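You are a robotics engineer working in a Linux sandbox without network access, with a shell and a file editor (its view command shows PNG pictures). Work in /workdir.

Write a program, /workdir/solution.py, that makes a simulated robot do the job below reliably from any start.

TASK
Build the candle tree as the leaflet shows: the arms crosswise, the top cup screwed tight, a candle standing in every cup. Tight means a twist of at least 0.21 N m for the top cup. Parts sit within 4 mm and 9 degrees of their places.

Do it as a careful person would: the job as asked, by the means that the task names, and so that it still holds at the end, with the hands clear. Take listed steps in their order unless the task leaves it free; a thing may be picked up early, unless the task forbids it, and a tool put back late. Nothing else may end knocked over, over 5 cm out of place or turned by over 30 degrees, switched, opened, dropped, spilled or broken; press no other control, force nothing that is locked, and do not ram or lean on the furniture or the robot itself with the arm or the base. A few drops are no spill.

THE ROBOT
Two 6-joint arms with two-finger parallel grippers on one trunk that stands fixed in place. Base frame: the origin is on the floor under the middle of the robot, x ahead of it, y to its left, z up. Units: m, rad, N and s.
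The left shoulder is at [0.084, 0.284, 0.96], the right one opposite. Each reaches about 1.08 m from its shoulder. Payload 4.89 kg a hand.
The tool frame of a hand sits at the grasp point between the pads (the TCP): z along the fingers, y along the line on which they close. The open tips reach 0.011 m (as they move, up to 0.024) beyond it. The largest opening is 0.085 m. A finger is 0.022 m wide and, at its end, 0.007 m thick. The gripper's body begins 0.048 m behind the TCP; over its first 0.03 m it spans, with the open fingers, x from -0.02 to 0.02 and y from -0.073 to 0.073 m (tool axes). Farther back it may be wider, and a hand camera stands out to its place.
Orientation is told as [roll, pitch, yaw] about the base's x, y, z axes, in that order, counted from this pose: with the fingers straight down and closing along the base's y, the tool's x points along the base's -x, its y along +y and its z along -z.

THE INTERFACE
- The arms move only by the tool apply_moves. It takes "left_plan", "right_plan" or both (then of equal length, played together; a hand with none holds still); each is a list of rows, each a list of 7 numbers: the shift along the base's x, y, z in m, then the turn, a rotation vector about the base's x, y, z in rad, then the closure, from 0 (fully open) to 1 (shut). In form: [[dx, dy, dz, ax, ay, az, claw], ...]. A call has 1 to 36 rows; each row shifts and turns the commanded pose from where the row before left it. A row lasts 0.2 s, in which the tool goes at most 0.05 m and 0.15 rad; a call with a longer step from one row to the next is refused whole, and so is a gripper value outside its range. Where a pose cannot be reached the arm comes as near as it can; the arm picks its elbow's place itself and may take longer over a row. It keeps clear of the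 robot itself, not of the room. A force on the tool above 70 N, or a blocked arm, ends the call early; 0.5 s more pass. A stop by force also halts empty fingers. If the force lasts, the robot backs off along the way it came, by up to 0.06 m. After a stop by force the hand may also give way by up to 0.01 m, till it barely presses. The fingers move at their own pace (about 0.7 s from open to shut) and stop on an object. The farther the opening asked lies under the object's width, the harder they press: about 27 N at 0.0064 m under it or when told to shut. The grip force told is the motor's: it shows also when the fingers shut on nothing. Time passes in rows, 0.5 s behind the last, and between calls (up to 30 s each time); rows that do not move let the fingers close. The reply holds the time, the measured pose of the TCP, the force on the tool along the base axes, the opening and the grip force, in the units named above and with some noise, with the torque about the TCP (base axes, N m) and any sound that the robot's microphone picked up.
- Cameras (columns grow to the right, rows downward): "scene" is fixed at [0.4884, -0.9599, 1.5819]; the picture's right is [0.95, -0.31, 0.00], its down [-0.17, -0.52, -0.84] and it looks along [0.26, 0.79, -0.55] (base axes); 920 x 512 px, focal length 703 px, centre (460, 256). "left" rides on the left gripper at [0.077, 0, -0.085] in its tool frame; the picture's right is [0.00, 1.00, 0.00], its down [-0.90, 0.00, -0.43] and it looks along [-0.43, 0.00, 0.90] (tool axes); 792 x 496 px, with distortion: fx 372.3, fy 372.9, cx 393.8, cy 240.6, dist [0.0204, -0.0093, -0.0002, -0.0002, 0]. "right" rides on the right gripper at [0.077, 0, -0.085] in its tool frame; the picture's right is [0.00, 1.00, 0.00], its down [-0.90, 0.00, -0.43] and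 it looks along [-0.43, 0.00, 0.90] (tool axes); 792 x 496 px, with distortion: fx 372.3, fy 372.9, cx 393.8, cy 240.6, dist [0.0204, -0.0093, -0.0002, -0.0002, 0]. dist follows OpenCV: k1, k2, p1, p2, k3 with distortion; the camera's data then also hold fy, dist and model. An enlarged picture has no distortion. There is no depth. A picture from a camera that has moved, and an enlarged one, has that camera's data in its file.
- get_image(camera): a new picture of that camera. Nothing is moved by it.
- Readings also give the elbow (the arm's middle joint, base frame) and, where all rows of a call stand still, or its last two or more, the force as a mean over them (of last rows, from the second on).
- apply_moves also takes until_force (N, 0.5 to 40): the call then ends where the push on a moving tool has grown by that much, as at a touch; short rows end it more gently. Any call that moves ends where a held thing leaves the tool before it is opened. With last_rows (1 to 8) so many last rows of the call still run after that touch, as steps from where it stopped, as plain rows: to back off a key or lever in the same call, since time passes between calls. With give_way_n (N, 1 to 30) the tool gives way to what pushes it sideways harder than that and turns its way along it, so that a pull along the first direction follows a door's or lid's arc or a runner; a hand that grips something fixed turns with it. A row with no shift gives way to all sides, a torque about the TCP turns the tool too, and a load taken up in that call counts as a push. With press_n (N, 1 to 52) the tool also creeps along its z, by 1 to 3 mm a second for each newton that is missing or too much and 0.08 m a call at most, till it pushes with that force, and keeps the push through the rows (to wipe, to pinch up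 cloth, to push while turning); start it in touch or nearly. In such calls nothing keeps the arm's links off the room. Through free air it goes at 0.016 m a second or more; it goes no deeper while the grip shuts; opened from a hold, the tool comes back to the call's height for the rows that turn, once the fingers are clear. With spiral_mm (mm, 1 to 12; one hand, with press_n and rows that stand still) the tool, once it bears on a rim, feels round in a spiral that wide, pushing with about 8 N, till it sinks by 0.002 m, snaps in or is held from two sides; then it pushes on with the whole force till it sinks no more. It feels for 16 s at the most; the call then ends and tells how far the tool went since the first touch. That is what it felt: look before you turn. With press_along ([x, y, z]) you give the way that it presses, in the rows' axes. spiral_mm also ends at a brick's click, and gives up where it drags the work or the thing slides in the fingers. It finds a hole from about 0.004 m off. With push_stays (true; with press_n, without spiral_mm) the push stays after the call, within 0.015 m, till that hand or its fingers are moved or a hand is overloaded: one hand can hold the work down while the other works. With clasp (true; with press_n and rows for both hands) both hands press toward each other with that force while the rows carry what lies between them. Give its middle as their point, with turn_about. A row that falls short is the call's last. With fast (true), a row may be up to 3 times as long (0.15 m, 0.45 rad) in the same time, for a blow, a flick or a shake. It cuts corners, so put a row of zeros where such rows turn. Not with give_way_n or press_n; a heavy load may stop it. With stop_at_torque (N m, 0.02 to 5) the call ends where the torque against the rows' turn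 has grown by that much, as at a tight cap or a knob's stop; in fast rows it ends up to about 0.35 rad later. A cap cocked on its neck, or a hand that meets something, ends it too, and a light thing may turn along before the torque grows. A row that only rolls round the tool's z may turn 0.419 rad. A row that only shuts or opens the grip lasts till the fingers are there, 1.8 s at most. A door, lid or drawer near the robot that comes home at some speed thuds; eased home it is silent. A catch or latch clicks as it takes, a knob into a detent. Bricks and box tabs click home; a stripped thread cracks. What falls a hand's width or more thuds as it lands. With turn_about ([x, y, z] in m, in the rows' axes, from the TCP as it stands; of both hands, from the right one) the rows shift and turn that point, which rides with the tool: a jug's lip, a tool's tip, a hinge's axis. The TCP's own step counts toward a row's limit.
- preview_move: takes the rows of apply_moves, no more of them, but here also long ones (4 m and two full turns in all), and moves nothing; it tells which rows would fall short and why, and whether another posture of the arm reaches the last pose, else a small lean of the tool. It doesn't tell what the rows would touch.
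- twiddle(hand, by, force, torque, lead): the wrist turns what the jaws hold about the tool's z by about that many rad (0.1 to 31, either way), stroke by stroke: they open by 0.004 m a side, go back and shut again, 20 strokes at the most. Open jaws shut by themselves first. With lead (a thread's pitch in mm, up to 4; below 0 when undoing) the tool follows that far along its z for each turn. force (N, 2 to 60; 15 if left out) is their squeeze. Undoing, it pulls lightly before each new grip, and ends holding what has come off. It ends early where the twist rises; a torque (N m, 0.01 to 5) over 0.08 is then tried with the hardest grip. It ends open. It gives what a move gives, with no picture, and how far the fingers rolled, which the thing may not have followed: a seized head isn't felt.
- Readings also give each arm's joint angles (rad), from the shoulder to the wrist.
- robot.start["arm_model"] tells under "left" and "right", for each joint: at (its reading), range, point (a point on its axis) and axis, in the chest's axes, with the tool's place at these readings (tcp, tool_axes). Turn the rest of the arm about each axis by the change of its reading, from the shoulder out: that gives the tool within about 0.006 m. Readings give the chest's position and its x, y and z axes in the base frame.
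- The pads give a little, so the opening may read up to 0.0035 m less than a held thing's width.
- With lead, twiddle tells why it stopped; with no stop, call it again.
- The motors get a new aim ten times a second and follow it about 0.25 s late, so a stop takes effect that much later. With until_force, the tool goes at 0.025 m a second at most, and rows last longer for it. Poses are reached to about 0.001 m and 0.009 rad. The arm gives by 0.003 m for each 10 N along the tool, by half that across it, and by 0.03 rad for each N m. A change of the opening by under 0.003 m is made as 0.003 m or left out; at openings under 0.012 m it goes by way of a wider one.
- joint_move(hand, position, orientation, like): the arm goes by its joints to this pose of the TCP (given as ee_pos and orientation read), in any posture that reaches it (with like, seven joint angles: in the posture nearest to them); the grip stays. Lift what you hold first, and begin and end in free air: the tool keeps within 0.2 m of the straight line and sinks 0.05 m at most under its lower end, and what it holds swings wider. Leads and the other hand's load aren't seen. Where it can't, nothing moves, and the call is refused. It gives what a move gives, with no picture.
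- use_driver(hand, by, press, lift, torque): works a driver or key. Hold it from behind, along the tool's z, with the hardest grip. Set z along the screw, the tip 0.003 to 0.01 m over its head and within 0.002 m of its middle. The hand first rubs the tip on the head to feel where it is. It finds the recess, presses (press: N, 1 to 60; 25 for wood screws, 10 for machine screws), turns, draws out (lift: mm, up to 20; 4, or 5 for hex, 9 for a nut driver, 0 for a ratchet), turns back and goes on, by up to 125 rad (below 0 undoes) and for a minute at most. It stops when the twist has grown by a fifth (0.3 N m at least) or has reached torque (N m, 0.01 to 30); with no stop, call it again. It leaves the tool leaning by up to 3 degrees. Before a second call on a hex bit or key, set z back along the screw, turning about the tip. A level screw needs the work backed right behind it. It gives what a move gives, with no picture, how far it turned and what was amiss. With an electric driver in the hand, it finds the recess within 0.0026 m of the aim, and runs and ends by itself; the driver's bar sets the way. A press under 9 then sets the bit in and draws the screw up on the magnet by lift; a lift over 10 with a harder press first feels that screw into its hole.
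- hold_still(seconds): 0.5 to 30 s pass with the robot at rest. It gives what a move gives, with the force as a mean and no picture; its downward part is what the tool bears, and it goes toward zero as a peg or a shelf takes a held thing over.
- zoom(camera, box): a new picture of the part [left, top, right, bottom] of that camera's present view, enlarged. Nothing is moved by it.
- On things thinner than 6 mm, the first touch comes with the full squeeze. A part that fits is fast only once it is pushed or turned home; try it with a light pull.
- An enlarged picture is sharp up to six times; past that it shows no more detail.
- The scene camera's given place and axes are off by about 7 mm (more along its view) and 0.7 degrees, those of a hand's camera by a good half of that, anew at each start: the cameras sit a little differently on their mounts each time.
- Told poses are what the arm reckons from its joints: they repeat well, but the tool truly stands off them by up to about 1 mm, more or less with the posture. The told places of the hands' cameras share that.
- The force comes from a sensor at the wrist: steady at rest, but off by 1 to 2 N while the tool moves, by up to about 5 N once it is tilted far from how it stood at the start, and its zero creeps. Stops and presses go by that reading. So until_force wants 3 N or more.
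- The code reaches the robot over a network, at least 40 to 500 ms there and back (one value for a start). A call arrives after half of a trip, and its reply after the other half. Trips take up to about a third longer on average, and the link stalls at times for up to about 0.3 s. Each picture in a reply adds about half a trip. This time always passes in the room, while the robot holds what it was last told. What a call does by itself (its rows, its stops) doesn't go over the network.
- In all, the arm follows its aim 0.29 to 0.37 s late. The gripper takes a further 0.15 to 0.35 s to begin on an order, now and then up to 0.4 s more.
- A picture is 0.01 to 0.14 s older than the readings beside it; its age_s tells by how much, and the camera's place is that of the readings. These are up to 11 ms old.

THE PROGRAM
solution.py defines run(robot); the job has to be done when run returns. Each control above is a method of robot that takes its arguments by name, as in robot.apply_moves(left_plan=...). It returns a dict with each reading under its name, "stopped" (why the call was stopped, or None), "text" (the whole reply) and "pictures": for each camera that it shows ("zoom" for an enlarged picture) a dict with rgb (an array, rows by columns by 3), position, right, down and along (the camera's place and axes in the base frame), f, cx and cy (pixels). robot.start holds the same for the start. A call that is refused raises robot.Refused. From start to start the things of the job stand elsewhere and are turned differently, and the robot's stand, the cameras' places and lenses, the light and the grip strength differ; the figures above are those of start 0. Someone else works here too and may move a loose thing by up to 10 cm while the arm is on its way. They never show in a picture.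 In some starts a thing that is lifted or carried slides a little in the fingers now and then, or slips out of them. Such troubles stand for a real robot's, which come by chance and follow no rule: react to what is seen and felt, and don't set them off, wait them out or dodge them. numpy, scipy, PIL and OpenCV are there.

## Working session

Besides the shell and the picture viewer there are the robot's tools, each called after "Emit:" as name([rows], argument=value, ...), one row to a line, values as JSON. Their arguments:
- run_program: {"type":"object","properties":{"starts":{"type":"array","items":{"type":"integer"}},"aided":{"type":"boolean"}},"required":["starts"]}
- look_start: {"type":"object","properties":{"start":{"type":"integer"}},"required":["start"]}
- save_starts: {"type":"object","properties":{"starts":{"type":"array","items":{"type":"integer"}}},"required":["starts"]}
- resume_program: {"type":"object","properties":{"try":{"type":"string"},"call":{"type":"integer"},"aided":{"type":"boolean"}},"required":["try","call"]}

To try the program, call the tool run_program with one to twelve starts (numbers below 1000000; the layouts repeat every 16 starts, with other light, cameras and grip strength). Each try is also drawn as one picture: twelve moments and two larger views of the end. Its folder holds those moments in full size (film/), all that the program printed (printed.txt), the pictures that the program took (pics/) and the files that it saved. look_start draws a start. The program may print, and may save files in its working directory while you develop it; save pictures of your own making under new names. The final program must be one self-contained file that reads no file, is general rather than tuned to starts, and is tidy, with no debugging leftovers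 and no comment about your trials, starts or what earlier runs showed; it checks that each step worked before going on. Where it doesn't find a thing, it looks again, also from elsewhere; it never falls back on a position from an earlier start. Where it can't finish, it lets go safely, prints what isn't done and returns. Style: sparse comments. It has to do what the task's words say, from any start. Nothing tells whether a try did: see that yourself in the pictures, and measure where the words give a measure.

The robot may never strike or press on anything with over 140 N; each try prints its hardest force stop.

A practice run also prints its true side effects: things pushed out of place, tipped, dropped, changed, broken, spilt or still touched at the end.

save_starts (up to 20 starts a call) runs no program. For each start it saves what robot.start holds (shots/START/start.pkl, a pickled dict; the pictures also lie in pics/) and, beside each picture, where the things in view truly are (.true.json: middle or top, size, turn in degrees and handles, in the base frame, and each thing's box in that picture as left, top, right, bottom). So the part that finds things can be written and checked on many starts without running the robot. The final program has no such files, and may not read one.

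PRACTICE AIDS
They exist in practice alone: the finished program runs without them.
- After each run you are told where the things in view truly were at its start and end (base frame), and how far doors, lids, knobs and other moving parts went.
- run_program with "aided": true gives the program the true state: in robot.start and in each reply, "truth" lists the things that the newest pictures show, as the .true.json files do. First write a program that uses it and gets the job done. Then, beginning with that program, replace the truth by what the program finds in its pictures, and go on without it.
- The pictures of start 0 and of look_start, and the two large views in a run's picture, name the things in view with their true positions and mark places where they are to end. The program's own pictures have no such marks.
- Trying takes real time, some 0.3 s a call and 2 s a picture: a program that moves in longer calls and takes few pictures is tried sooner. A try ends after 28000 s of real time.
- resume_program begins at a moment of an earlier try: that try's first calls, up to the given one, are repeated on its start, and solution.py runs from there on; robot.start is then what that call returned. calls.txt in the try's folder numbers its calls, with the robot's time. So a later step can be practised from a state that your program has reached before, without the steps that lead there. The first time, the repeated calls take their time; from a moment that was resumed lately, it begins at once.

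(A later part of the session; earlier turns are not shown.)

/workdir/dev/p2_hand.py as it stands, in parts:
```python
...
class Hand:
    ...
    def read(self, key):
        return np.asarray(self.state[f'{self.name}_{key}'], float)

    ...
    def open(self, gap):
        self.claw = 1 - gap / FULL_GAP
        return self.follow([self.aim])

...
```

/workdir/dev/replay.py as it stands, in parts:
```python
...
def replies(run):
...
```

View /tmp/m.png

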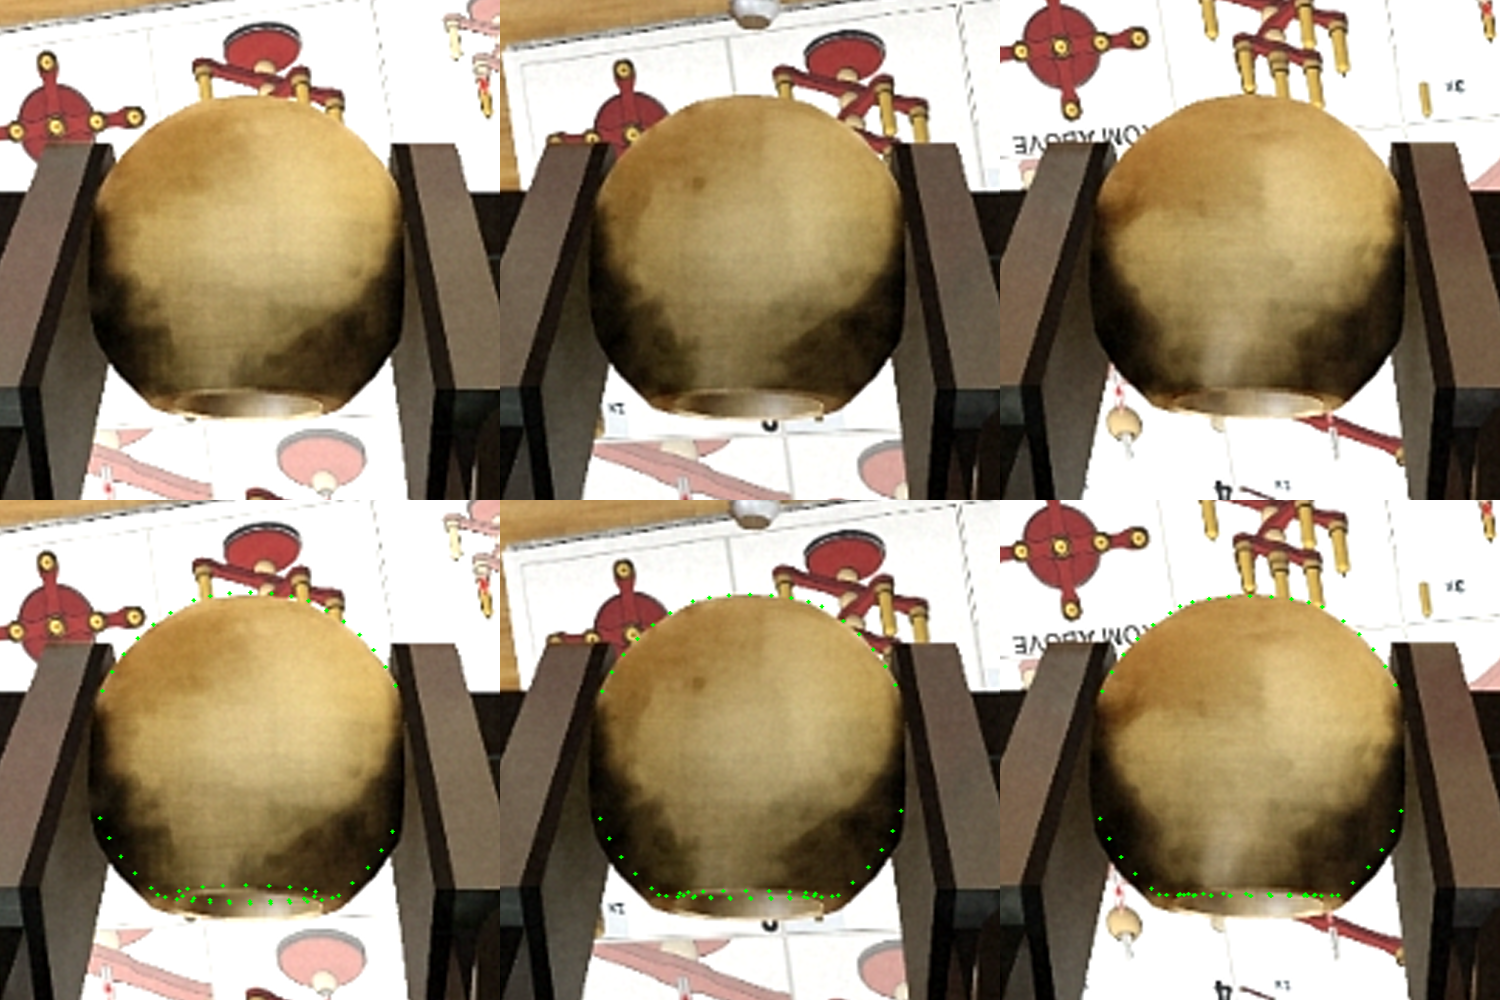

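```bash
cd /workdir && python - <<'E'
import re, glob, numpy as np
for f in sorted(glob.glob('runs/01[34]_start*/log.txt')):
    L = open(f).read().split('\n'); gaps=[]; 
    for i, l in enumerate(L):
        if l.startswith('take'): take = l[:40]; gaps=[]
        m = re.search(r'gap=([\d.]+)', l)
        if m and float(m[1])<0.035 and (not gaps or gaps[-1]!=m[1]): gaps.append(m[1])
        if l.startswith('  held'):
            a = np.array(l.split('[')[1].split(']')[0].split(), float); b = np.array(l.split('[')[2].split(']')[0].split(), float); q = float(l.split('[')[0].split()[-1])
            if np.abs(a).max() > 1.3 or abs(b[1]) > 1.5 or q < 0.64: print(f[9:17], take, '|', q, a.round(1), b.round(1), l[l.index('[err'):], gaps)
        if 'slipped' in l: print(f[9:17], take, l, gaps); print('\n'.join(x[:150] for x in L[i-4:i]))
E
```

```text
start9/l take long arm left 0.041 tilt 0 0.041999 | 0.79 [0.5 0.  0.7] [-0.  -3.   0.1] [err [ 0.8  0.8 -1.7] yaw -0.1 lean 3.3 true 3] ['0.0219']
start17/ take bead left 0.05 tilt 0 0.05200000000 | 0.63 [ 0.  -0.2 -0.5] [ 0.   0.2 -0. ] [err [-0.5 -0.  -0.1] lean 0.2 true 0] ['0.0317']
start18/ take short arm left 0.049 tilt 0 0.048 [ TROUBLE the short arm slipped out of the left hand ['0.0281', '0.0']
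  loose short arm 0.8 [-0.19   0.072 -0.124] -0.0 [err [-0.6  0.  -0.5] yaw -0.4 lean 0.0 true 0]
      #214 t=525.4 l apply n=1  p=[0.891 0.533 0.764] F=[-0.2 -0.6  0.7] M=[ 0.07 -0.01  0.03] gap=0.0281 
      #215 t=527.5 l apply n=5  p=[0.89  0.533 0.799] F=[ 0.1 -0.6 -1. ] M=[0.08 0.04 0.01] gap=0.0281 
      #216 t=530.8 l apply n=25  p=[0.888 0.286 0.931] F=[ 0.5 -0.5 -0.2] M=[0.06 0.09 0.02] gap=0.0 ['heard: thud', 'stopped in row 12 (left hand): t
start18/ take candle right 0.045 tilt 24 0.04 [ 0 | 0.72 [ 2.4 -0.2  2.5] [-0.1 -1.7  0.1] [err [ 1.5  0.4 -0.6] lean 1.9 true 1] ['0.0195']
start19/ take bead left 0.042 tilt 36 0.052000000 | 0.6 [-0.8  0.1  0. ] [ 0.   2.5 -0. ] [err [ 2.5  0.6 -0.5] lean 2.5 true 1] ['0.0317', '0.0307']
start19/ take bead left 0.042 tilt 36 0.052000000 | 0.64 [-0.3 -0.1  0.1] [ 0.   3.4 -0.1] [err [ 2.8  0.5 -0.1] lean 5.9 true 1] ['0.0317', '0.0307']
start19/ take bead left 0.042 tilt 36 0.052000000 | 0.64 [-0.   0.  -0.3] [-0.   1.8  0. ] [err [ 2.2  0.6 -0.2] lean 2.0 true 7] ['0.0317', '0.0307']
start19/ take bead left 0.042 tilt 36 0.052000000 | 0.63 [ 0.  0. -0.] [-0.   0.3  0. ] [err [ 1.7  0.5 -0.4] lean 1.9 true 7] ['0.0317', '0.0307']
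start19/ take bead left 0.042 tilt 36 0.052000000 | 0.62 [ 0.  -0.1 -0.1] [-0.  -0.1  0. ] [err [1.8 0.8 0.1] lean 0.2 true 9] ['0.0317', '0.0307']
start19/ take bead left 0.042 tilt 36 0.052000000 | 0.63 [-0.1  0.1  0.2] [-0.  -0.4  0. ] [err [ 2.1 -0.1 -0.4] lean 0.9 true 9] ['0.0317', '0.0307']
start19/ take bead left 0.042 tilt 36 0.052000000 | 0.62 [-0.1 -0.1  0.3] [ 0.  1. -0.] [err [ 2.4 -0.  -0.4] lean 1.4 true 8] ['0.0317', '0.0307']
start19/ take bead right 0.042 tilt 30 0.05200000 | 0.64 [ 0.   0.1 -0.4] [ 0.   2.6 -0. ] [err [0.1 1.  1. ] lean 2.5 true 6] ['0.032', '0.0317', '0.0312']
start19/ take bead right 0.042 tilt 30 0.05200000 | 0.63 [ 0.1 -0.1 -0.1] [-0.   1.9  0.1] [err [-0.2  1.1  0.6] lean 4.4 true 6] ['0.032', '0.0317', '0.0312']
start23/ take bead left 0.042 tilt 42 0.052000000 | 0.71 [-0.1  0.2 -0. ] [-0.   1.6 -0. ] [err [-1.4 -0.5  1.1] lean 1.5 true 0] ['0.0323']
start23/ take bead left 0.05 tilt 0 0.05200000000 | 0.62 [ 0.2  0.2 -0.3] [ 0.  -0.2 -0. ] [err [0.1 0.4 2.3] lean 0.2 true 0] ['0.032']
start23/ take bead left 0.05 tilt 0 0.05200000000 | 0.62 [ 0.2 -0.  -0.3] [ 0. -0. -0.] [err [-1.  -0.4  2.2] lean 0.2 true 0] ['0.032']
start24/ take bead left 0.05 tilt 0 0.05200000000 | 0.63 [ 0.3 -0.  -0.4] [ 0.  -0.1  0. ] [err [-0.7 -0.   0.5] lean 0.2 true 0] ['0.0316']
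start24/ take candle right 0.05 tilt 0 0.04 [ 0.8 | 0.67 [ 0.8 -0.2 -0.8] [ 0.2 -1.6  0. ] [err [-1.7 -0.6  0.5] lean 1.5 true 1] ['0.0199']
start26/ take bead left 0.041 tilt 42 0.052000000 | 0.72 [ 0.3 -0.2 -1.7] [-0.  -0.7  0. ] [err [ 1.1 -0.9  0.1] lean 0.7 true 1] ['0.0308']
start26/ take long arm right 0.043 tilt 30 0.048  | 0.53 [ 0.6 -0.4  2.8] [-0.  -1.2 -0.2] [err [-0.2  0.8  0.2] yaw 0.1 lean 1.7 true 0] ['0.0281']
start26/ take short arm right 0.03 tilt 30 0.0419 TROUBLE the short arm slipped out of the right hand ['0.022', '0.0']
      settled by [0.133 0.349 0.641]
  loose short arm 0.73 [ 0.619  0.203 -0.053] 0.0 [err [ 0.6 -0.3  0.3] yaw -0.3 lean 0.0 true 0]
      #188 t=427.0 r apply n=1  p=[0.848 0.206 0.766] F=[ 2.9 -3.4  3.2] M=[0.52 0.36 0.25] gap=0.022 
      #189 t=428.4 r apply n=5  p=[0.848 0.206 0.8  ] F=[ 2.5 -3.1 -0.2] M=[0.41 0.29 0.21] gap=0.0 ['stopped in row 5 (right hand): the held thing le
start28/ take medium arm left 0.046 tilt 12 0.048 TROUBLE the medium arm slipped out of the left hand ['0.0281', '0.0']
  loose medium arm 0.75 [ 0.049  0.075 -0.081] -0.0 [err [-0.  -0.  -0.1] yaw 0.5 lean 0.0 true 0]
      #156 t=347.7 l apply n=1  p=[0.708 0.376 0.766] F=[-0.4 -1.2  0.4] M=[ 0.16 -0.03  0.05] gap=0.0281 
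      #157 t=349.5 l apply n=5  p=[0.708 0.376 0.8  ] F=[-0.8 -1.9 -0.9] M=[ 0.26 -0.1   0.05] gap=0.0281 
      #158 t=351.4 l apply n=18  p=[0.755 0.312 0.867] F=[-0.9 -1.1  0.2] M=[ 0.13 -0.09  0.04] gap=0.0 ['stopped in row 7 (left hand): the held thing
start28/ take bead left 0.045 tilt 24 0.052000000 | 0.63 [-0.1 -0.   0.2] [ 0.   0.  -0.1] [err [-0.5  0.2 -0.1] lean 0.3 true 0] ['0.032']
start28/ take candle right 0.048 tilt 0 0.04 [ 0. | 0.72 [ 0.5 -0.4 -0.9] [ 0.3 -1.6  0. ] [err [-1.3 -1.4  0.7] lean 1.6 true 0] ['0.0201']
```

```bash
cd /workdir && cat > solution.py <<'E'
import numpy as np
np.set_printoptions(precision=4, suppress=True, linewidth=250)
def run(robot):
    h = 'right' if robot.start['right_finger_gap'] < 0.034 else 'left'
    def go(rows, **o):
        r = robot.apply_moves(**{h + '_plan': [[*x, 0, 0, 0, 1.0] for x in rows]}, **o)
        if o: print(' ', r['time'], o, np.array(r[h + '_ee_pos']), r[h + '_orientation'], r[h + '_force'], [l[:400].replace('the force on the tool changed by as much as was asked; the commanded pose now lies on the row\'s line, as far along as the tool got', 'F') for l in r['text'].split('\n') if not l.startswith(('time', 'left', 'right', 'chest'))])
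        return np.array(r[h + '_ee_pos'])
    def truth():
        r = robot.get_image(camera=h)
        print('   ', [(t['name'][:4], t['centre'], t['yaw'], t['tilt']) for t in r['truth'] if any(k in t['name'] for k in ('foot', 'long'))])
    p0 = np.array(robot.start[h + '_ee_pos']); bottom = p0[2] - 0.06
    def back(p, off):
        p = go([[0, 0, (p0[2] - p[2]) / 20]] * 20)
        return go([(p0 + off - p).tolist()] + [[0, 0, 0]] * 3)
    p = p0
    for off in ([0, 0, 0], [0.005, 0.003, 0]):
      for way in ('repeat', 'spiral', 'press'):
        print(way, off)
        p = back(p, np.array(off)); truth()
        for i in range(5):
            n = int((p[2] - bottom) / 0.003) + 1
            p = go([[0, 0, (bottom - p[2]) / n]] * n, give_way_n=1, until_force=6) if way == 'repeat' or i == 0 else \
                go([[0, 0, 0]] * 2, press_n=8, spiral_mm=3, press_along=[0, 0, -1]) if way == 'spiral' else \
                go([[0, 0, 0]] * 10, press_n=6, give_way_n=1, press_along=[0, 0, -1])
            if p[2] < bottom + 0.003: break
        truth()
E
```

```text
(no output)
```

Emit:
resume_program(try="014_start24", call=133, aided=true)

```text
start 24: the program ran to its end; ended at 422 s after 45 calls; force stops 0; side effects: tree long is still touched; picture: runs/017_start24/film.png
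truly, at the start (base frame, m): candle tree foot middle [0.866, -0.029, 0.822], turned -26.0 degrees; birch bead middle [0.956, 0.175, 0.754], turned -138.0 degrees; long arm middle [0.67, 0.227, 0.753], turned 86.0 degrees; birch bead middle [0.937, 0.38, 0.754], turned -77.0 degrees; medium arm middle [0.708, 0.495, 0.753], turned -117.0 degrees; birch bead middle [0.867, 0.183, 0.754], turned 163.0 degrees; short arm middle [0.853, 0.375, 0.753], turned -95.0 degrees; beeswax candle middle [0.802, -0.136, 0.788], turned -90.0 degrees; beeswax candle middle [0.802, -0.192, 0.788], turned -90.0 degrees; beeswax candle middle [0.802, -0.248, 0.788], turned -90.0 degrees; beeswax candle middle [0.802, -0.304, 0.788], turned -90.0 degrees; beeswax candle middle [0.858, -0.164, 0.788], turned -90.0 degrees; beeswax candle middle [0.858, -0.22, 0.788], turned -90.0 degrees; beeswax candle middle [0.858, -0.276, 0.788], turned -90.0 degrees; top cup middle [0.649, -0.023, 0.757], turned 23.0 degrees
truly, at the end (base frame, m): candle tree foot middle [0.816, -0.003, 0.822], turned -26.0 degrees; long arm middle [0.817, -0.003, 0.858], turned 64.0 degrees; birch bead middle [0.937, 0.38, 0.754], turned -77.0 degrees; medium arm middle [0.708, 0.495, 0.753], turned -117.0 degrees; birch bead middle [0.817, -0.003, 0.786], turned 134.0 degrees; short arm middle [0.853, 0.375, 0.753], turned -95.0 degrees; beeswax candle middle [0.802, -0.136, 0.788], turned -90.0 degrees; beeswax candle middle [0.802, -0.248, 0.788], turned -90.0 degrees; beeswax candle middle [0.802, -0.304, 0.788], turned -90.0 degrees; beeswax candle middle [0.858, -0.164, 0.788], turned -90.0 degrees; beeswax candle middle [0.858, -0.22, 0.788], turned -90.0 degrees; beeswax candle middle [0.858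, -0.276, 0.788], turned -90.0 degrees; top cup middle [0.649, -0.023, 0.757], turned 23.0 degrees; leaflet middle [1.114, 0.071, 0.873], turned -95.0 degrees
16, -0.003, 0.822], -26.0, 0), ('long', [0.816, -0.003, 0.855], 64.0, 2)]
repeat [0.005, 0.003, 0]
    [('cand', [0.816, -0.003, 0.822], -26.0, 0), ('long', [0.819, -0.001, 0.928], 64.0, 1)]
  372.9 {'give_way_n': 1, 'until_force': 6} [ 0.8149 -0.0094  0.9287] [-0.005, -0.543, 1.12] [-1.4, -1.8, 0.9] ['stopped in row 7 (right hand): F']
  374.4 {'give_way_n': 1, 'until_force': 6} [ 0.8146 -0.0096  0.9273] [-0.005, -0.543, 1.12] [-0.7, -1.4, -0.3] ['stopped in row 3 (right hand): F']
  376.6 {'give_way_n': 1, 'until_force': 6} [ 0.8144 -0.0098  0.9136] [-0.005, -0.543, 1.119] [-0.8, -1.2, 0.4] ['stopped in row 7 (right hand): F']
  378.0 {'give_way_n': 1, 'until_force': 6} [ 0.814  -0.0099  0.9131] [-0.005, -0.543, 1.12] [0.3, -0.2, 0.2] ['stopped in row 3 (right hand): F']
  379.6 {'give_way_n': 1, 'until_force': 6} [ 0.8132 -0.0101  0.9112] [-0.005, -0.543, 1.12] [-0.3, -0.8, 0.6] ['stopped in row 3 (right hand): F']
    [('cand', [0.816, -0.003, 0.822], -26.0, 0), ('long', [0.817, -0.003, 0.899], 64.0, 1)]
spiral [0.005, 0.003, 0]
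    [('cand', [0.816, -0.003, 0.822], -26.0, 0), ('long', [0.819, -0.001, 0.928], 64.0, 1)]
  389.8 {'give_way_n': 1, 'until_force': 6} [ 0.8146 -0.0094  0.928 ] [-0.005, -0.543, 1.119] [-1.3, -1.7, 0.3] ['stopped in row 7 (right hand): F']
  399.4 {'press_n': 8, 'spiral_mm': 3, 'press_along': [0, 0, -1]} [ 0.8129 -0.0102  0.8486] [-0.004, -0.543, 1.119] [-0.2, 0.2, 0.2] ['the right tool went since the first touch: [-0.0017, -0.0005, -0.0796]']
    [('cand', [0.816, -0.003, 0.822], -26.0, 0), ('long', [0.817, -0.003, 0.836], 64.0, 1)]
press [0.005, 0.003, 0]
    [('cand', [0.816, -0.003, 0.822], -26.0, 0), ('long', [0.819, -0.002, 0.927], 64.0, 1)]
  409.4 {'give_way_n': 1, 'until_force': 6} [ 0.8145 -0.0095  0.9273] [-0.004, -0.541, 1.119] [-0.4, -0.7, 0.1] ['stopped in row 7 (right hand): F']
  412.4 {'press_n': 6, 'give_way_n': 1, 'press_along': [0, 0, -1]} [ 0.8142 -0.0098  0.913 ] [-0.004, -0.543, 1.119] [-1.8, -0.8, 3.5] []
  415.4 {'press_n': 6, 'give_way_n': 1, 'press_along': [0, 0, -1]} [ 0.8129 -0.01    0.9042] [-0.004, -0.543, 1.119] [-0.3, -0.5, 0.3] []
  418.4 {'press_n': 6, 'give_way_n': 1, 'press_along': [0, 0, -1]} [ 0.8132 -0.0101  0.8916] [-0.004, -0.543, 1.119] [-0.2, -0.7, -0.3] []
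  421.4 {'press_n': 6, 'give_way_n': 1, 'press_along': [0, 0, -1]} [ 0.8132 -0.0101  0.8701] [-0.004, -0.541, 1.119] [-0.4, -0.6, 0.2] []
    [('cand', [0.816, -0.003, 0.822], -26.0, 0), ('long', [0.817, -0.003, 0.858], 64.0, 1)]
```

```bash
cd /workdir && cut -c1-520 runs/017_start24/printed.txt
```

```text
repeat [0, 0, 0]
    [('cand', [0.816, -0.003, 0.822], -26.0, 0), ('long', [0.813, -0.004, 0.928], 64.0, 0)]
  316.9 {'give_way_n': 1, 'until_force': 6} [ 0.8105 -0.0108  0.928 ] [-0.003, -0.525, 1.119] [-0.5, -1.0, 0.0] ['stopped in row 7 (right hand): F']
  319.4 {'give_way_n': 1, 'until_force': 6} [ 0.812  -0.0102  0.9108] [-0.011, -0.532, 1.121] [-0.2, 0.2, 0.8] ['stopped in row 9 (right hand): F']
  322.6 {'give_way_n': 1, 'until_force': 6} [ 0.8122 -0.0102  0.8803] [0.0, -0.536, 1.117] [0.1, -0.7, 0.3] []
    [('cand', [0.816, -0.003, 0.822], -26.0, 0), ('long', [0.816, -0.003, 0.868], 64.0, 1)]
spiral [0, 0, 0]
    [('cand', [0.816, -0.003, 0.822], -26.0, 0), ('long', [0.813, -0.004, 0.927], 64.0, 1)]
  332.7 {'give_way_n': 1, 'until_force': 6} [ 0.8101 -0.0111  0.9284] [-0.009, -0.543, 1.121] [-0.1, -1.0, 0.5] ['stopped in row 7 (right hand): F']
  342.5 {'press_n': 8, 'spiral_mm': 3, 'press_along': [0, 0, -1]} [ 0.8122 -0.0105  0.8485] [0.0, -0.547, 1.117] [0.1, -0.6, 0.3] ['the right tool went since the first touch: [0.0009, 0.0004, -0.0631]']
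    [('cand', [0.816, -0.003, 0.822], -26.0, 0), ('long', [0.816, -0.003, 0.836], 64.0, 1)]
press [0, 0, 0]
    [('cand', [0.816, -0.003, 0.822], -26.0, 0), ('long', [0.814, -0.004, 0.928], 64.0, 1)]
  353.8 {'give_way_n': 1, 'until_force': 6} [ 0.8117 -0.0109  0.9108] [-0.005, -0.552, 1.119] [0.8, -0.2, 1.4] ['stopped in row 13 (right hand): F']
  356.8 {'press_n': 6, 'give_way_n': 1, 'press_along': [0, 0, -1]} [ 0.812  -0.0105  0.8997] [-0.005, -0.552, 1.119] [0.3, -0.2, -0.1] []
  359.8 {'press_n': 6, 'give_way_n': 1, 'press_along': [0, 0, -1]} [ 0.812  -0.0103  0.8842] [-0.005, -0.552, 1.119] [0.1, -0.5, -0.1] []
  362.9 {'press_n': 6, 'give_way_n': 1, 'press_along': [0, 0, -1]} [ 0.8121 -0.0102  0.8672] [-0.005, -0.552, 1.119] [-0.3, -0.1, 0.1] []
    [('cand', [0.816, -0.003, 0.822], -26.0, 0), ('long', [0.816, -0.003, 0.855], 64.0, 2)]
repeat [0.005, 0.003, 0]
    [('cand', [0.816, -0.003, 0.822], -26.0, 0), ('long', [0.819, -0.001, 0.928], 64.0, 1)]
  372.9 {'give_way_n': 1, 'until_force': 6} [ 0.8149 -0.0094  0.9287] [-0.005, -0.543, 1.12] [-1.4, -1.8, 0.9] ['stopped in row 7 (right hand): F']
  374.4 {'give_way_n': 1, 'until_force': 6} [ 0.8146 -0.0096  0.9273] [-0.005, -0.543, 1.12] [-0.7, -1.4, -0.3] ['stopped in row 3 (right hand): F']
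  376.6 {'give_way_n': 1, 'until_force': 6} [ 0.8144 -0.0098  0.9136] [-0.005, -0.543, 1.119] [-0.8, -1.2, 0.4] ['stopped in row 7 (right hand): F']
  378.0 {'give_way_n': 1, 'until_force': 6} [ 0.814  -0.0099  0.9131] [-0.005, -0.543, 1.12] [0.3, -0.2, 0.2] ['stopped in row 3 (right hand): F']
  379.6 {'give_way_n': 1, 'until_force': 6} [ 0.8132 -0.0101  0.9112] [-0.005, -0.543, 1.12] [-0.3, -0.8, 0.6] ['stopped in row 3 (right hand): F']
    [('cand', [0.816, -0.003, 0.822], -26.0, 0), ('long', [0.817, -0.003, 0.899], 64.0, 1)]
spiral [0.005, 0.003, 0]
    [('cand', [0.816, -0.003, 0.822], -26.0, 0), ('long', [0.819, -0.001, 0.928], 64.0, 1)]
  389.8 {'give_way_n': 1, 'until_force': 6} [ 0.8146 -0.0094  0.928 ] [-0.005, -0.543, 1.119] [-1.3, -1.7, 0.3] ['stopped in row 7 (right hand): F']
  399.4 {'press_n': 8, 'spiral_mm': 3, 'press_along': [0, 0, -1]} [ 0.8129 -0.0102  0.8486] [-0.004, -0.543, 1.119] [-0.2, 0.2, 0.2] ['the right tool went since the first touch: [-0.0017, -0.0005, -0.0796]']
    [('cand', [0.816, -0.003, 0.822], -26.0, 0), ('long', [0.817, -0.003, 0.836], 64.0, 1)]
press [0.005, 0.003, 0]
    [('cand', [0.816, -0.003, 0.822], -26.0, 0), ('long', [0.819, -0.002, 0.927], 64.0, 1)]
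  409.4 {'give_way_n': 1, 'until_force': 6} [ 0.8145 -0.0095  0.9273] [-0.004, -0.541, 1.119] [-0.4, -0.7, 0.1] ['stopped in row 7 (right hand): F']
  412.4 {'press_n': 6, 'give_way_n': 1, 'press_along': [0, 0, -1]} [ 0.8142 -0.0098  0.913 ] [-0.004, -0.543, 1.119] [-1.8, -0.8, 3.5] []
  415.4 {'press_n': 6, 'give_way_n': 1, 'press_along': [0, 0, -1]} [ 0.8129 -0.01    0.9042] [-0.004, -0.543, 1.119] [-0.3, -0.5, 0.3] []
  418.4 {'press_n': 6, 'give_way_n': 1, 'press_along': [0, 0, -1]} [ 0.8132 -0.0101  0.8916] [-0.004, -0.543, 1.119] [-0.2, -0.7, -0.3] []
  421.4 {'press_n': 6, 'give_way_n': 1, 'press_along': [0, 0, -1]} [ 0.8132 -0.0101  0.8701] [-0.004, -0.541, 1.119] [-0.4, -0.6, 0.2] []
    [('cand', [0.816, -0.003, 0.822], -26.0, 0), ('long', [0.817, -0.003, 0.858], 64.0, 1)]
```

```bash
cd /workdir && awk '/take candle right 0.0.. tilt 30/{c++} c==1' runs/014_start18/log.txt | sed 's/\["stopped in row \([0-9]*\).*/STOP \1/' | grep -v "settled\|get_image" | head -64 | tail -52 | cut -c1-200
```

```text
      #483 t=1310.7 r apply n=5  p=[ 0.858 -0.227  0.85 ] F=[-1.4 -1.5 -0.2] M=[ 0.24 -0.15  0.12] gap=0.02 
      #484 t=1317.5 r apply n=27  p=[0.83  0.195 0.993] F=[-1.4 -0.2  1.5] M=[-0.02 -0.06 -0.02] gap=0.02 
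  held candle 0.73 [-0.442 -0.335 -0.751] [-0.063 -0.406  0.183] [err [ 1.7  0.7 -0.1] lean 0.8 true 1]
  tree [('foot', 0.5, [0.4, -0.4, -0.0], -0.0), ('long arm', 0.73, [-0.1, 0.3, -0.1], -0.4), ('bead', 0.49, [-0.0, 0.3, -0.0], 0.0), ('medium arm', 0.67, [0.2, -0.2, 0.0], -0.0), ('bead', 0.58, [-0.1,
      #486 t=1320.7 r apply n=6  p=[0.85  0.168 0.989] F=[-1.1  0.2  2.1] M=[-0.09  0.02 -0.03] gap=0.02 
  held candle 0.73 [ 0.158 -0.113 -0.125] [-0.031  0.067  0.098] [err [ 2.7  0.5 -0.5] lean 0.2 true 0]
  tree [('foot', 0.57, [0.3, -0.0, -0.2], -0.0), ('long arm', 0.76, [-0.0, 0.1, -0.1], -0.0), ('bead', 0.62, [-0.0, 0.1, -0.0], 0.0), ('medium arm', 0.68, [0.1, -0.0, -0.0], -0.0), ('bead', 0.68, [-0.
  base [err [ 2.  -0.6 -0.6] yaw 0.5 lean 0.0 true 0]
      #488 t=1323.7 r apply n=4  p=[0.85  0.168 0.984] F=[-2.1  0.2  2.1] M=[-0.08 -0.11 -0.06] gap=0.02 
      #489 t=1325.5 r apply n=4  p=[0.851 0.167 0.983] F=[-1.3 -0.1  1.8] M=[-0.04 -0.02  0.  ] gap=0.02 
      #490 t=1327.4 r apply n=4  p=[0.85  0.167 0.984] F=[-0.6  0.4  1.2] M=[-0.07  0.01 -0.02] gap=0.02 
      #491 t=1329.6 r apply n=10 {'until_force': 4} p=[0.85  0.167 0.974] F=[-0.7  1.2  2.3] M=[ 0.08 -0.13 -0.03] gap=0.02 STOP 6
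  lower short 13.9 [-0.25   0.266]
      #492 t=1331.2 r apply n=7 {'until_force': 4} p=[0.85  0.168 0.972] F=[-0.5  1.6  2.2] M=[ 0.12 -0.15 -0.03] gap=0.02 STOP 3
  lower short 11.9 [0.289 1.191]
      #493 t=1332.7 r apply n=6 {'until_force': 4} p=[0.85  0.168 0.973] F=[-0.5  1.2  2.2] M=[ 0.06 -0.05 -0.02] gap=0.02 STOP 3
  lower short 12.2 [-0.024  0.911]
      #494 t=1334.2 r apply n=2  p=[0.851 0.167 0.974] F=[-1.3  1.   2. ] M=[ 0.02 -0.01 -0.03] gap=0.02 
      #495 t=1335.8 r apply n=7 {'until_force': 4} p=[0.851 0.168 0.973] F=[-1.5  0.6  1.5] M=[ 0.02 -0.08 -0.03] gap=0.02 STOP 3
  lower short 12.3 [0.47  1.183]
      #496 t=1337.3 r apply n=2  p=[0.849 0.167 0.975] F=[-0.9 -0.4  1.2] M=[0.03 0.01 0.01] gap=0.02 
      #497 t=1338.8 r apply n=7 {'until_force': 4} p=[0.85  0.167 0.974] F=[-0.6  0.9  3. ] M=[ 0.04  0.02 -0.01] gap=0.02 STOP 3
  lower short 13.3 [-0.446  0.329]
      #498 t=1340.5 r apply n=2  p=[0.85  0.167 0.976] F=[-0.7 -0.3  2.2] M=[-0.03  0.05  0.  ] gap=0.02 
      #499 t=1342.2 r apply n=8 {'until_force': 4} p=[0.85  0.168 0.972] F=[-1.   0.6  2.4] M=[ 0.02 -0.11 -0.06] gap=0.02 STOP 4
  lower short 11.9 [-0.07   1.272]
      #500 t=1343.7 r apply n=2  p=[0.85  0.167 0.975] F=[-1.4  0.8  2.1] M=[ 0.03 -0.09 -0.06] gap=0.02 
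      #501 t=1345.3 r apply n=7 {'until_force': 4} p=[0.85  0.166 0.975] F=[-0.5  1.   3.2] M=[ 0.05 -0.07 -0.04] gap=0.02 STOP 3
  lower short 14.9 [-0.421 -0.597]
      #502 t=1347.0 r apply n=3  p=[0.85  0.166 0.986] F=[-1.1  0.1  1.3] M=[-0.02 -0.04 -0.05] gap=0.02 
      #503 t=1349.3 r apply n=6  p=[0.83  0.195 0.99 ] F=[-0.9  0.1  1.4] M=[-0.03 -0.02 -0.02] gap=0.02 
  held candle 0.73 [ 0.036 -0.057 -0.057] [ 0.003 -0.309 -0.016] [err [ 2.5  0.4 -0.5] lean 0.3 true 0]
  tree [('foot', 0.48, [-0.1, -0.2, 0.1], 0.0), ('long arm', 0.74, [0.0, 0.0, -0.1], 0.2), ('bead', 0.5, [-0.0, -0.0, -0.0], 0.0), ('medium arm', 0.67, [0.0, -0.1, -0.0], 0.4), ('bead', 0.58, [0.0, -0
      #505 t=1352.5 r apply n=6  p=[0.851 0.168 0.988] F=[-1.5 -0.3  1.7] M=[-0.03 -0.05 -0.03] gap=0.02 
  held candle 0.73 [ 0.067  0.003 -0.016] [ 0.001  0.14  -0.005] [err [ 2.2 -0.2 -0.5] lean 0.2 true 1]
  tree [('foot', 0.6, [-0.1, 0.0, 0.0], -0.0), ('long arm', 0.77, [0.0, -0.0, -0.0], 0.0), ('bead', 0.62, [-0.0, -0.0, 0.0], 0.0), ('medium arm', 0.66, [-0.1, -0.1, 0.0], -0.0), ('bead', 0.67, [-0.0, 
  base [err [ 1.8 -0.7 -0.5] yaw -0.2 lean 0.1 true 0]
      #507 t=1355.5 r apply n=4  p=[0.85  0.167 0.984] F=[-1.4  0.5  1.2] M=[-0.09 -0.07 -0.06] gap=0.02 
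      #508 t=1357.3 r apply n=4  p=[0.85  0.167 0.983] F=[-1.4  0.6  1.1] M=[-0.1  -0.1  -0.06] gap=0.02 
      #509 t=1359.2 r apply n=4  p=[0.849 0.167 0.983] F=[-1.4 -0.5  1.6] M=[ 0.01 -0.05 -0.01] gap=0.02 
      #510 t=1361.2 r apply n=10 {'until_force': 4} p=[0.85  0.168 0.974] F=[-1.2  1.5  2.2] M=[-0.06 -0.09 -0.08] gap=0.02 STOP 5
  lower short 13.5 [-0.439  0.676]
      #511 t=1362.7 r apply n=7 {'until_force': 4} p=[0.849 0.168 0.974] F=[-0.4  1.2  2.3] M=[ 0.08 -0.05 -0.02] gap=0.02 STOP 3
  lower short 13.6 [-0.411  0.517]
      #512 t=1364.2 r apply n=2  p=[0.85  0.167 0.977] F=[-1.2 -0.9  1.5] M=[ 0.09 -0.03  0.02] gap=0.02 
      #513 t=1365.8 r apply n=8 {'until_force': 4} p=[0.85  0.168 0.973] F=[-0.2  1.3  2.2] M=[0.   0.   0.01] gap=0.02 STOP 4
  lower short 12.8 [0.392 0.6  ]
      #514 t=1367.3 r apply n=2  p=[0.849 0.167 0.976] F=[-0.6  0.3  2.7] M=[-0.04 -0.02 -0.04] gap=0.02 
      #515 t=1368.9 r apply n=8 {'until_force': 4} p=[0.849 0.167 0.975] F=[-0.4  0.6  2.3] M=[ 0.01 -0.07 -0.04] gap=0.02 STOP 3
  lower short 14.1 [-0.646  0.114]
      #516 t=1370.3 r apply n=2  p=[0.849 0.168 0.977] F=[-1.1  0.4  1.9] M=[-0.09 -0.01 -0.06] gap=0.02 
      #517 t=1372.2 r apply n=8 {'until_force': 4} p=[0.85  0.168 0.972] F=[-0.4  1.3  1.6] M=[-0.11 -0.03 -0.07] gap=0.02 STOP 4
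```

```bash
cd /workdir && cat > solution.py <<'E'
import numpy as np
np.set_printoptions(precision=4, suppress=True, linewidth=250)
def run(robot):
    h = 'right' if robot.start['right_finger_gap'] < 0.034 else 'left'
    def go(rows, **o):
        r = robot.apply_moves(**{h + '_plan': [[*x, 0, 0, 0, 1.0] for x in rows]}, **o)
        if o: print(' ', r['time'], o, np.array(r[h + '_ee_pos']), r[h + '_orientation'], r[h + '_force'], [l[:400].replace('the force on the tool changed by as much as was asked; the commanded pose now lies on the row\'s line, as far along as the tool got', 'F') for l in r['text'].split('\n') if not l.startswith(('time', 'left', 'right', 'chest'))])
        return np.array(r[h + '_ee_pos'])
    def truth():
        r = robot.get_image(camera=h)
        print('   ', [(t['name'][:4], t['centre'], t['yaw'], t['tilt']) for t in r['truth'] if 'foot' in t['name'] or 'beesw' in t['name'] and np.linalg.norm(np.array(t['centre'])[:2] - p0[:2]) < 0.03])
    p0 = np.array(robot.start[h + '_ee_pos']); bottom = p0[2] - 0.026
    def back(p, off):
        p = go([[0, 0, (p0[2] - p[2]) / 8]] * 8)
        return go([(p0 + off - p).tolist()] + [[0, 0, 0]] * 3)
    p = p0
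    for off in ([0, 0, 0], [0.003, 0, 0], [-0.003, 0, 0], [0, -0.002, 0], [0, 0.006, 0]):
        print(off)
        p = back(p, np.array(off)); truth()
        for i in range(3):
            n = int((p[2] - bottom) / 0.003) + 1
            p = go([[0, 0, (bottom - p[2]) / n]] * n, until_force=4) if i == 0 else go([[0, 0, 0]] * 2, press_n=5, spiral_mm=4, press_along=[0, 0, -1]) 
            if p[2] < bottom + 0.005: break
        truth()
    back(p, np.zeros(3))
E
```

```text
(no output)
```

Emit:
resume_program(try="014_start18", call=490, aided=true)

```text
start 18: the program ran to its end; ended at 1403 s after 32 calls; force stops 0; side effects: tree candle6 is still touched; picture: runs/018_start18/film.png
truly, at the start (base frame, m): candle tree foot middle [0.897, 0.088, 0.822], turned -61.0 degrees; birch bead middle [0.79, 0.425, 0.754], turned -118.0 degrees; long arm middle [0.654, 0.391, 0.753], turned 97.0 degrees; birch bead middle [0.745, 0.291, 0.754], turned -121.0 degrees; medium arm middle [0.716, 0.143, 0.753], turned 62.0 degrees; birch bead middle [0.958, 0.212, 0.754], turned -4.0 degrees; short arm middle [0.96, 0.545, 0.753], turned 139.0 degrees; beeswax candle middle [0.802, -0.086, 0.788], turned -90.0 degrees; beeswax candle middle [0.802, -0.142, 0.788], turned -90.0 degrees; beeswax candle middle [0.802, -0.198, 0.788], turned -90.0 degrees; beeswax candle middle [0.802, -0.254, 0.788], turned -90.0 degrees; beeswax candle middle [0.858, -0.114, 0.788], turned -90.0 degrees; beeswax candle middle [0.858, -0.17, 0.788], turned -90.0 degrees; beeswax candle middle [0.858, -0.226, 0.788], turned -90.0 degrees; top cup middle [0.944, -0.095, 0.757], turned 86.0 degrees
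truly, at the end (base frame, m): candle tree foot middle [0.871, 0.112, 0.822], turned -68.0 degrees; birch bead middle [0.871, 0.111, 0.866], turned -157.0 degrees; long arm middle [0.871, 0.112, 0.813], turned -69.0 degrees; birch bead middle [0.871, 0.112, 0.826], turned -145.0 degrees; medium arm middle [0.871, 0.112, 0.853], turned 21.0 degrees; birch bead middle [0.871, 0.111, 0.786], turned -25.0 degrees; short arm middle [0.871, 0.112, 0.893], turned 111.0 degrees; beeswax candle middle [0.912, 0.005, 0.854], turned -22.0 degrees; beeswax candle middle [0.953, 0.143, 0.894], turned -68.0 degrees; beeswax candle middle [0.892, 0.056, 0.934], turned -69.0 degrees; beeswax candle middle [0.802, -0.254, 0.788], turned -90.0 degrees; beeswax candle middle [0.829, 0.219, 0.854], turned -44.0 degrees; beeswax candle middle [0.849, 0.167, 0.956], turned -54.0 degrees; top cup middle [0.871, 0.112, 0.909], turned -15.0 degrees; leaflet middle [1.132, 0.065, 0.873], turned -101.0 degrees
} [0.8526 0.1665 0.9762] [-0.01, -0.527, 0.628] [-1.1, 0.0, 2.9] ['stopped in row 6 (right hand): F']
  1353.6 {'press_n': 5, 'spiral_mm': 4, 'press_along': [0, 0, -1]} [0.8501 0.1684 0.9611] [-0.002, -0.524, 0.623] [-1.2, 0.5, 2.6] ['the right tool went since the first touch: [-0.0024, 0.0021, -0.0149]', 'stopped in row 2 (right hand): it sank and bears again, or is held from two sides; the commanded pose is now the measured one']
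    [('cand', [0.871, 0.112, 0.822], -68.0, 0), ('bees', [0.85, 0.168, 0.934], -54.0, 0)]
[-0.003, 0, 0]
    [('cand', [0.871, 0.112, 0.822], -68.0, 0), ('bees', [0.846, 0.167, 0.956], -54.0, 0)]
  1361.3 {'until_force': 4} [0.8465 0.167  0.9762] [-0.002, -0.524, 0.623] [-1.0, 0.5, 3.5] ['stopped in row 5 (right hand): F']
  1367.2 {'press_n': 5, 'spiral_mm': 4, 'press_along': [0, 0, -1]} [0.8483 0.1682 0.9614] [-0.009, -0.548, 0.626] [-1.0, 0.3, 2.9] ['the right tool went since the first touch: [0.0019, 0.0013, -0.0148]', 'stopped in row 2 (right hand): it sank and bears again, or is held from two sides; the commanded pose is now the measured one']
    [('cand', [0.871, 0.112, 0.822], -68.0, 0), ('bees', [0.848, 0.168, 0.934], -54.0, 1)]
[0, -0.002, 0]
    [('cand', [0.871, 0.112, 0.822], -68.0, 0), ('bees', [0.85, 0.165, 0.956], -54.0, 1)]
  1375.2 {'until_force': 4} [0.8499 0.1647 0.9763] [-0.009, -0.548, 0.626] [-0.8, 0.1, 3.1] ['stopped in row 6 (right hand): F']
  1380.5 {'press_n': 5, 'spiral_mm': 4, 'press_along': [0, 0, -1]} [0.8489 0.1662 0.9616] [0.023, -0.557, 0.611] [-1.4, 0.7, 3.0] ['the right tool went since the first touch: [-0.0008, 0.0014, -0.0146]', 'stopped in row 2 (right hand): it sank and bears again, or is held from two sides; the commanded pose is now the measured one']
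    [('cand', [0.871, 0.112, 0.822], -68.0, 0), ('bees', [0.849, 0.167, 0.934], -54.0, 2)]
[0, 0.006, 0]
    [('cand', [0.871, 0.112, 0.822], -68.0, 0), ('bees', [0.85, 0.173, 0.956], -54.0, 2)]
  1388.4 {'until_force': 4} [0.8499 0.1727 0.976 ] [0.023, -0.557, 0.611] [-1.2, 0.3, 3.9] ['stopped in row 5 (right hand): F']
  1397.3 {'press_n': 5, 'spiral_mm': 4, 'press_along': [0, 0, -1]} [0.849  0.1681 0.9612] [0.002, -0.536, 0.621] [-1.3, 0.4, 2.4] ['the right tool went since the first touch: [-0.0006, -0.0046, -0.0149]', 'stopped in row 2 (right hand): it sank and bears again, or is held from two sides; the commanded pose is now the measured one']
    [('cand', [0.871, 0.112, 0.822], -68.0, 0), ('bees', [0.849, 0.168, 0.934], -54.0, 0)]
```

```bash
cd /workdir && cut -c1-520 runs/018_start18/printed.txt
```

```text
[0, 0, 0]
    [('cand', [0.872, 0.112, 0.822], -68.0, 0), ('bees', [0.849, 0.166, 0.956], -54.0, 1)]
  1334.7 {'until_force': 4} [0.8499 0.1672 0.9737] [0.0, -0.515, 0.623] [-0.2, 0.0, 2.9] ['stopped in row 6 (right hand): F']
  1338.8 {'press_n': 5, 'spiral_mm': 4, 'press_along': [0, 0, -1]} [0.8491 0.1681 0.9612] [-0.01, -0.527, 0.628] [-0.9, 1.1, 2.9] ['the right tool went since the first touch: [-0.001, 0.0006, -0.0114]', 'stopped in row 2 (right hand): it sank and bears again, or is held from two sides; the commanded pose is now the measured one']
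    [('cand', [0.871, 0.112, 0.822], -68.0, 0), ('bees', [0.849, 0.168, 0.934], -54.0, 0)]
[0.003, 0, 0]
    [('cand', [0.871, 0.112, 0.822], -68.0, 0), ('bees', [0.852, 0.166, 0.956], -54.0, 1)]
  1346.8 {'until_force': 4} [0.8526 0.1665 0.9762] [-0.01, -0.527, 0.628] [-1.1, 0.0, 2.9] ['stopped in row 6 (right hand): F']
  1353.6 {'press_n': 5, 'spiral_mm': 4, 'press_along': [0, 0, -1]} [0.8501 0.1684 0.9611] [-0.002, -0.524, 0.623] [-1.2, 0.5, 2.6] ['the right tool went since the first touch: [-0.0024, 0.0021, -0.0149]', 'stopped in row 2 (right hand): it sank and bears again, or is held from two sides; the commanded pose is now the measured one']
    [('cand', [0.871, 0.112, 0.822], -68.0, 0), ('bees', [0.85, 0.168, 0.934], -54.0, 0)]
[-0.003, 0, 0]
    [('cand', [0.871, 0.112, 0.822], -68.0, 0), ('bees', [0.846, 0.167, 0.956], -54.0, 0)]
  1361.3 {'until_force': 4} [0.8465 0.167  0.9762] [-0.002, -0.524, 0.623] [-1.0, 0.5, 3.5] ['stopped in row 5 (right hand): F']
  1367.2 {'press_n': 5, 'spiral_mm': 4, 'press_along': [0, 0, -1]} [0.8483 0.1682 0.9614] [-0.009, -0.548, 0.626] [-1.0, 0.3, 2.9] ['the right tool went since the first touch: [0.0019, 0.0013, -0.0148]', 'stopped in row 2 (right hand): it sank and bears again, or is held from two sides; the commanded pose is now the measured one']
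    [('cand', [0.871, 0.112, 0.822], -68.0, 0), ('bees', [0.848, 0.168, 0.934], -54.0, 1)]
[0, -0.002, 0]
    [('cand', [0.871, 0.112, 0.822], -68.0, 0), ('bees', [0.85, 0.165, 0.956], -54.0, 1)]
  1375.2 {'until_force': 4} [0.8499 0.1647 0.9763] [-0.009, -0.548, 0.626] [-0.8, 0.1, 3.1] ['stopped in row 6 (right hand): F']
  1380.5 {'press_n': 5, 'spiral_mm': 4, 'press_along': [0, 0, -1]} [0.8489 0.1662 0.9616] [0.023, -0.557, 0.611] [-1.4, 0.7, 3.0] ['the right tool went since the first touch: [-0.0008, 0.0014, -0.0146]', 'stopped in row 2 (right hand): it sank and bears again, or is held from two sides; the commanded pose is now the measured one']
    [('cand', [0.871, 0.112, 0.822], -68.0, 0), ('bees', [0.849, 0.167, 0.934], -54.0, 2)]
[0, 0.006, 0]
    [('cand', [0.871, 0.112, 0.822], -68.0, 0), ('bees', [0.85, 0.173, 0.956], -54.0, 2)]
  1388.4 {'until_force': 4} [0.8499 0.1727 0.976 ] [0.023, -0.557, 0.611] [-1.2, 0.3, 3.9] ['stopped in row 5 (right hand): F']
  1397.3 {'press_n': 5, 'spiral_mm': 4, 'press_along': [0, 0, -1]} [0.849  0.1681 0.9612] [0.002, -0.536, 0.621] [-1.3, 0.4, 2.4] ['the right tool went since the first touch: [-0.0006, -0.0046, -0.0149]', 'stopped in row 2 (right hand): it sank and bears again, or is held from two sides; the commanded pose is now the measured one']
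    [('cand', [0.871, 0.112, 0.822], -68.0, 0), ('bees', [0.849, 0.168, 0.934], -54.0, 0)]
```

```bash
cd /workdir && for s in 17 18 19 20 23 24 28; do echo "== $s"; grep -h "twidd\|torques\|engage" runs/014_start$s/log.txt | sed 's/p=.*gap=/gap=/; s/{.*}//' | cut -c1-420; done; python - <<'E'
import sys; sys.path.insert(0,'dev')
from replay import *
R=replies('runs/014_start23')
for i,r in enumerate(R):
    if 'stroke' in r['text'] or 'rolled' in r['text']: print(i, [l for l in r['text'].split('\n') if not l.startswith(('time','left_','right_','chest'))])
E
```

```text
== 17
  engage stopped in row 10 (left hand): the force on the tool changed by as much as was asked; the commanded pose now lies on the row's line, as far along as the tool got 0.200000000000089 [-1.4  2.4 -3.8]
      #212 t=514.7 l twidd n=0  gap=0.0475 ['fingers rolled: 15.359', 'strokes: 6']
      #213 t=583.1 l twidd n=0  gap=0.0475 ['fingers rolled: 15.708', 'strokes: 6']
      #214 t=629.4 l twidd n=0  gap=0.0472 ['fingers rolled: 6.458', 'strokes: 5', 'stopped: it turns too hard, or the strokes slip, at about 0.42 N m']
  torques [0.   0.   0.36 0.29] -0.03
== 18
  engage stopped in row 10 (left hand): the force on the tool changed by as much as was asked; the commanded pose now lies on the row's line, as far along as the tool got 0.10000000000010001 [ 0.   1.1 -4.5]
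      #302 t=793.5 l twidd n=0  gap=0.0476 ['fingers rolled: 15.359', 'strokes: 6']
      #303 t=859.2 l twidd n=0  gap=0.0476 ['fingers rolled: 15.708', 'strokes: 6']
      #304 t=907.4 l twidd n=0  gap=0.0473 ['fingers rolled: 6.562', 'strokes: 5', 'stopped: it turns too hard, or the strokes slip, at about 0.38 N m']
  torques [0.   0.   0.29 0.29] 0.01
== 19
  engage stopped in row 10 (left hand): the force on the tool changed by as much as was asked; the commanded pose now lies on the row's line, as far along as the tool got 0.09999999999998899 [-0.1  3.2 -3. ]
      #340 t=777.9 l twidd n=0  gap=0.048 ['fingers rolled: 15.359', 'strokes: 6']
      #341 t=846.1 l twidd n=0  gap=0.0477 ['fingers rolled: 15.708', 'strokes: 6']
      #342 t=903.8 l twidd n=0  gap=0.048 ['fingers rolled: 6.632', 'strokes: 6', 'stopped: it turns too hard, or the strokes slip, at about 0.48 N m']
  torques [0.    0.    0.475 0.475] 0.015000000000000001
== 20
  engage stopped in row 9 (left hand): the force on the tool changed by as much as was asked; the commanded pose now lies on the row's line, as far along as the tool got 0.0 [-0.3  1.4 -1.5]
      #222 t=594.8 l twidd n=0  gap=0.048 ['fingers rolled: 15.359', 'strokes: 6']
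      #223 t=661.5 l twidd n=0  gap=0.0475 ['fingers rolled: 15.708', 'strokes: 6']
      #224 t=719.0 l twidd n=0  gap=0.0475 ['fingers rolled: 6.685', 'strokes: 6', 'stopped: it turns too hard, or the strokes slip, at about 0.40 N m']
  torques [0.    0.    0.348 0.357] -0.0075
== 23
  engage stopped in row 10 (left hand): the force on the tool changed by as much as was asked; the commanded pose now lies on the row's line, as far along as the tool got 0.19999999999997797 [-1.   1.8 -5.5]
      #210 t=528.2 l twidd n=0  gap=0.0483 ['fingers rolled: 15.359', 'strokes: 6']
      #211 t=594.8 l twidd n=0  gap=0.0483 ['fingers rolled: 15.708', 'strokes: 6']
      #212 t=651.3 l twidd n=0  gap=0.0479 ['fingers rolled: 6.51', 'strokes: 6', 'stopped: it turns too hard, or the strokes slip, at about 0.43 N m']
  torques [0.    0.    0.168 0.168 0.168 0.188 0.198 0.177 0.198 0.237 0.228 0.247 0.198 0.247 0.237 0.287 0.268 0.278 0.307 0.357] 0.0025
== 24
  engage stopped in row 10 (right hand): the force on the tool changed by as much as was asked; the commanded pose now lies on the row's line, as far along as the tool got 0.09999999999998899 [-1.7  1.4 -2.6]
      #379 t=863.3 r twidd n=0  gap=0.0476 ['fingers rolled: 15.359', 'strokes: 6']
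      #380 t=929.3 r twidd n=0  gap=0.0476 ['fingers rolled: 15.708', 'strokes: 6']
      #381 t=976.9 r twidd n=0  gap=0.0476 ['fingers rolled: 6.388', 'strokes: 5', 'stopped: it turns too hard, or the strokes slip, at about 0.48 N m']
  torques [0.    0.    0.365 0.355] -0.005
== 28
  engage stopped in row 10 (left hand): the force on the tool changed by as much as was asked; the commanded pose now lies on the row's line, as far along as the tool got 0.5999999999999339 [-3.6  0.7 -3.5]
      #282 t=652.0 l twidd n=0  gap=0.0479 ['fingers rolled: 15.359', 'strokes: 6']
      #283 t=718.9 l twidd n=0  gap=0.0475 ['fingers rolled: 15.708', 'strokes: 6']
      #284 t=776.6 l twidd n=0  gap=0.0472 ['fingers rolled: 6.475', 'strokes: 6', 'stopped: it turns too hard, or the strokes slip, at about 0.47 N m']
  torques [0.   0.   0.36 0.34] -0.01
210 ['fingers rolled: 15.359', 'strokes: 6']
211 ['fingers rolled: 15.708', 'strokes: 6']
212 ['fingers rolled: 6.51', 'strokes: 6', 'stopped: it turns too hard, or the strokes slip, at about 0.43 N m']
```

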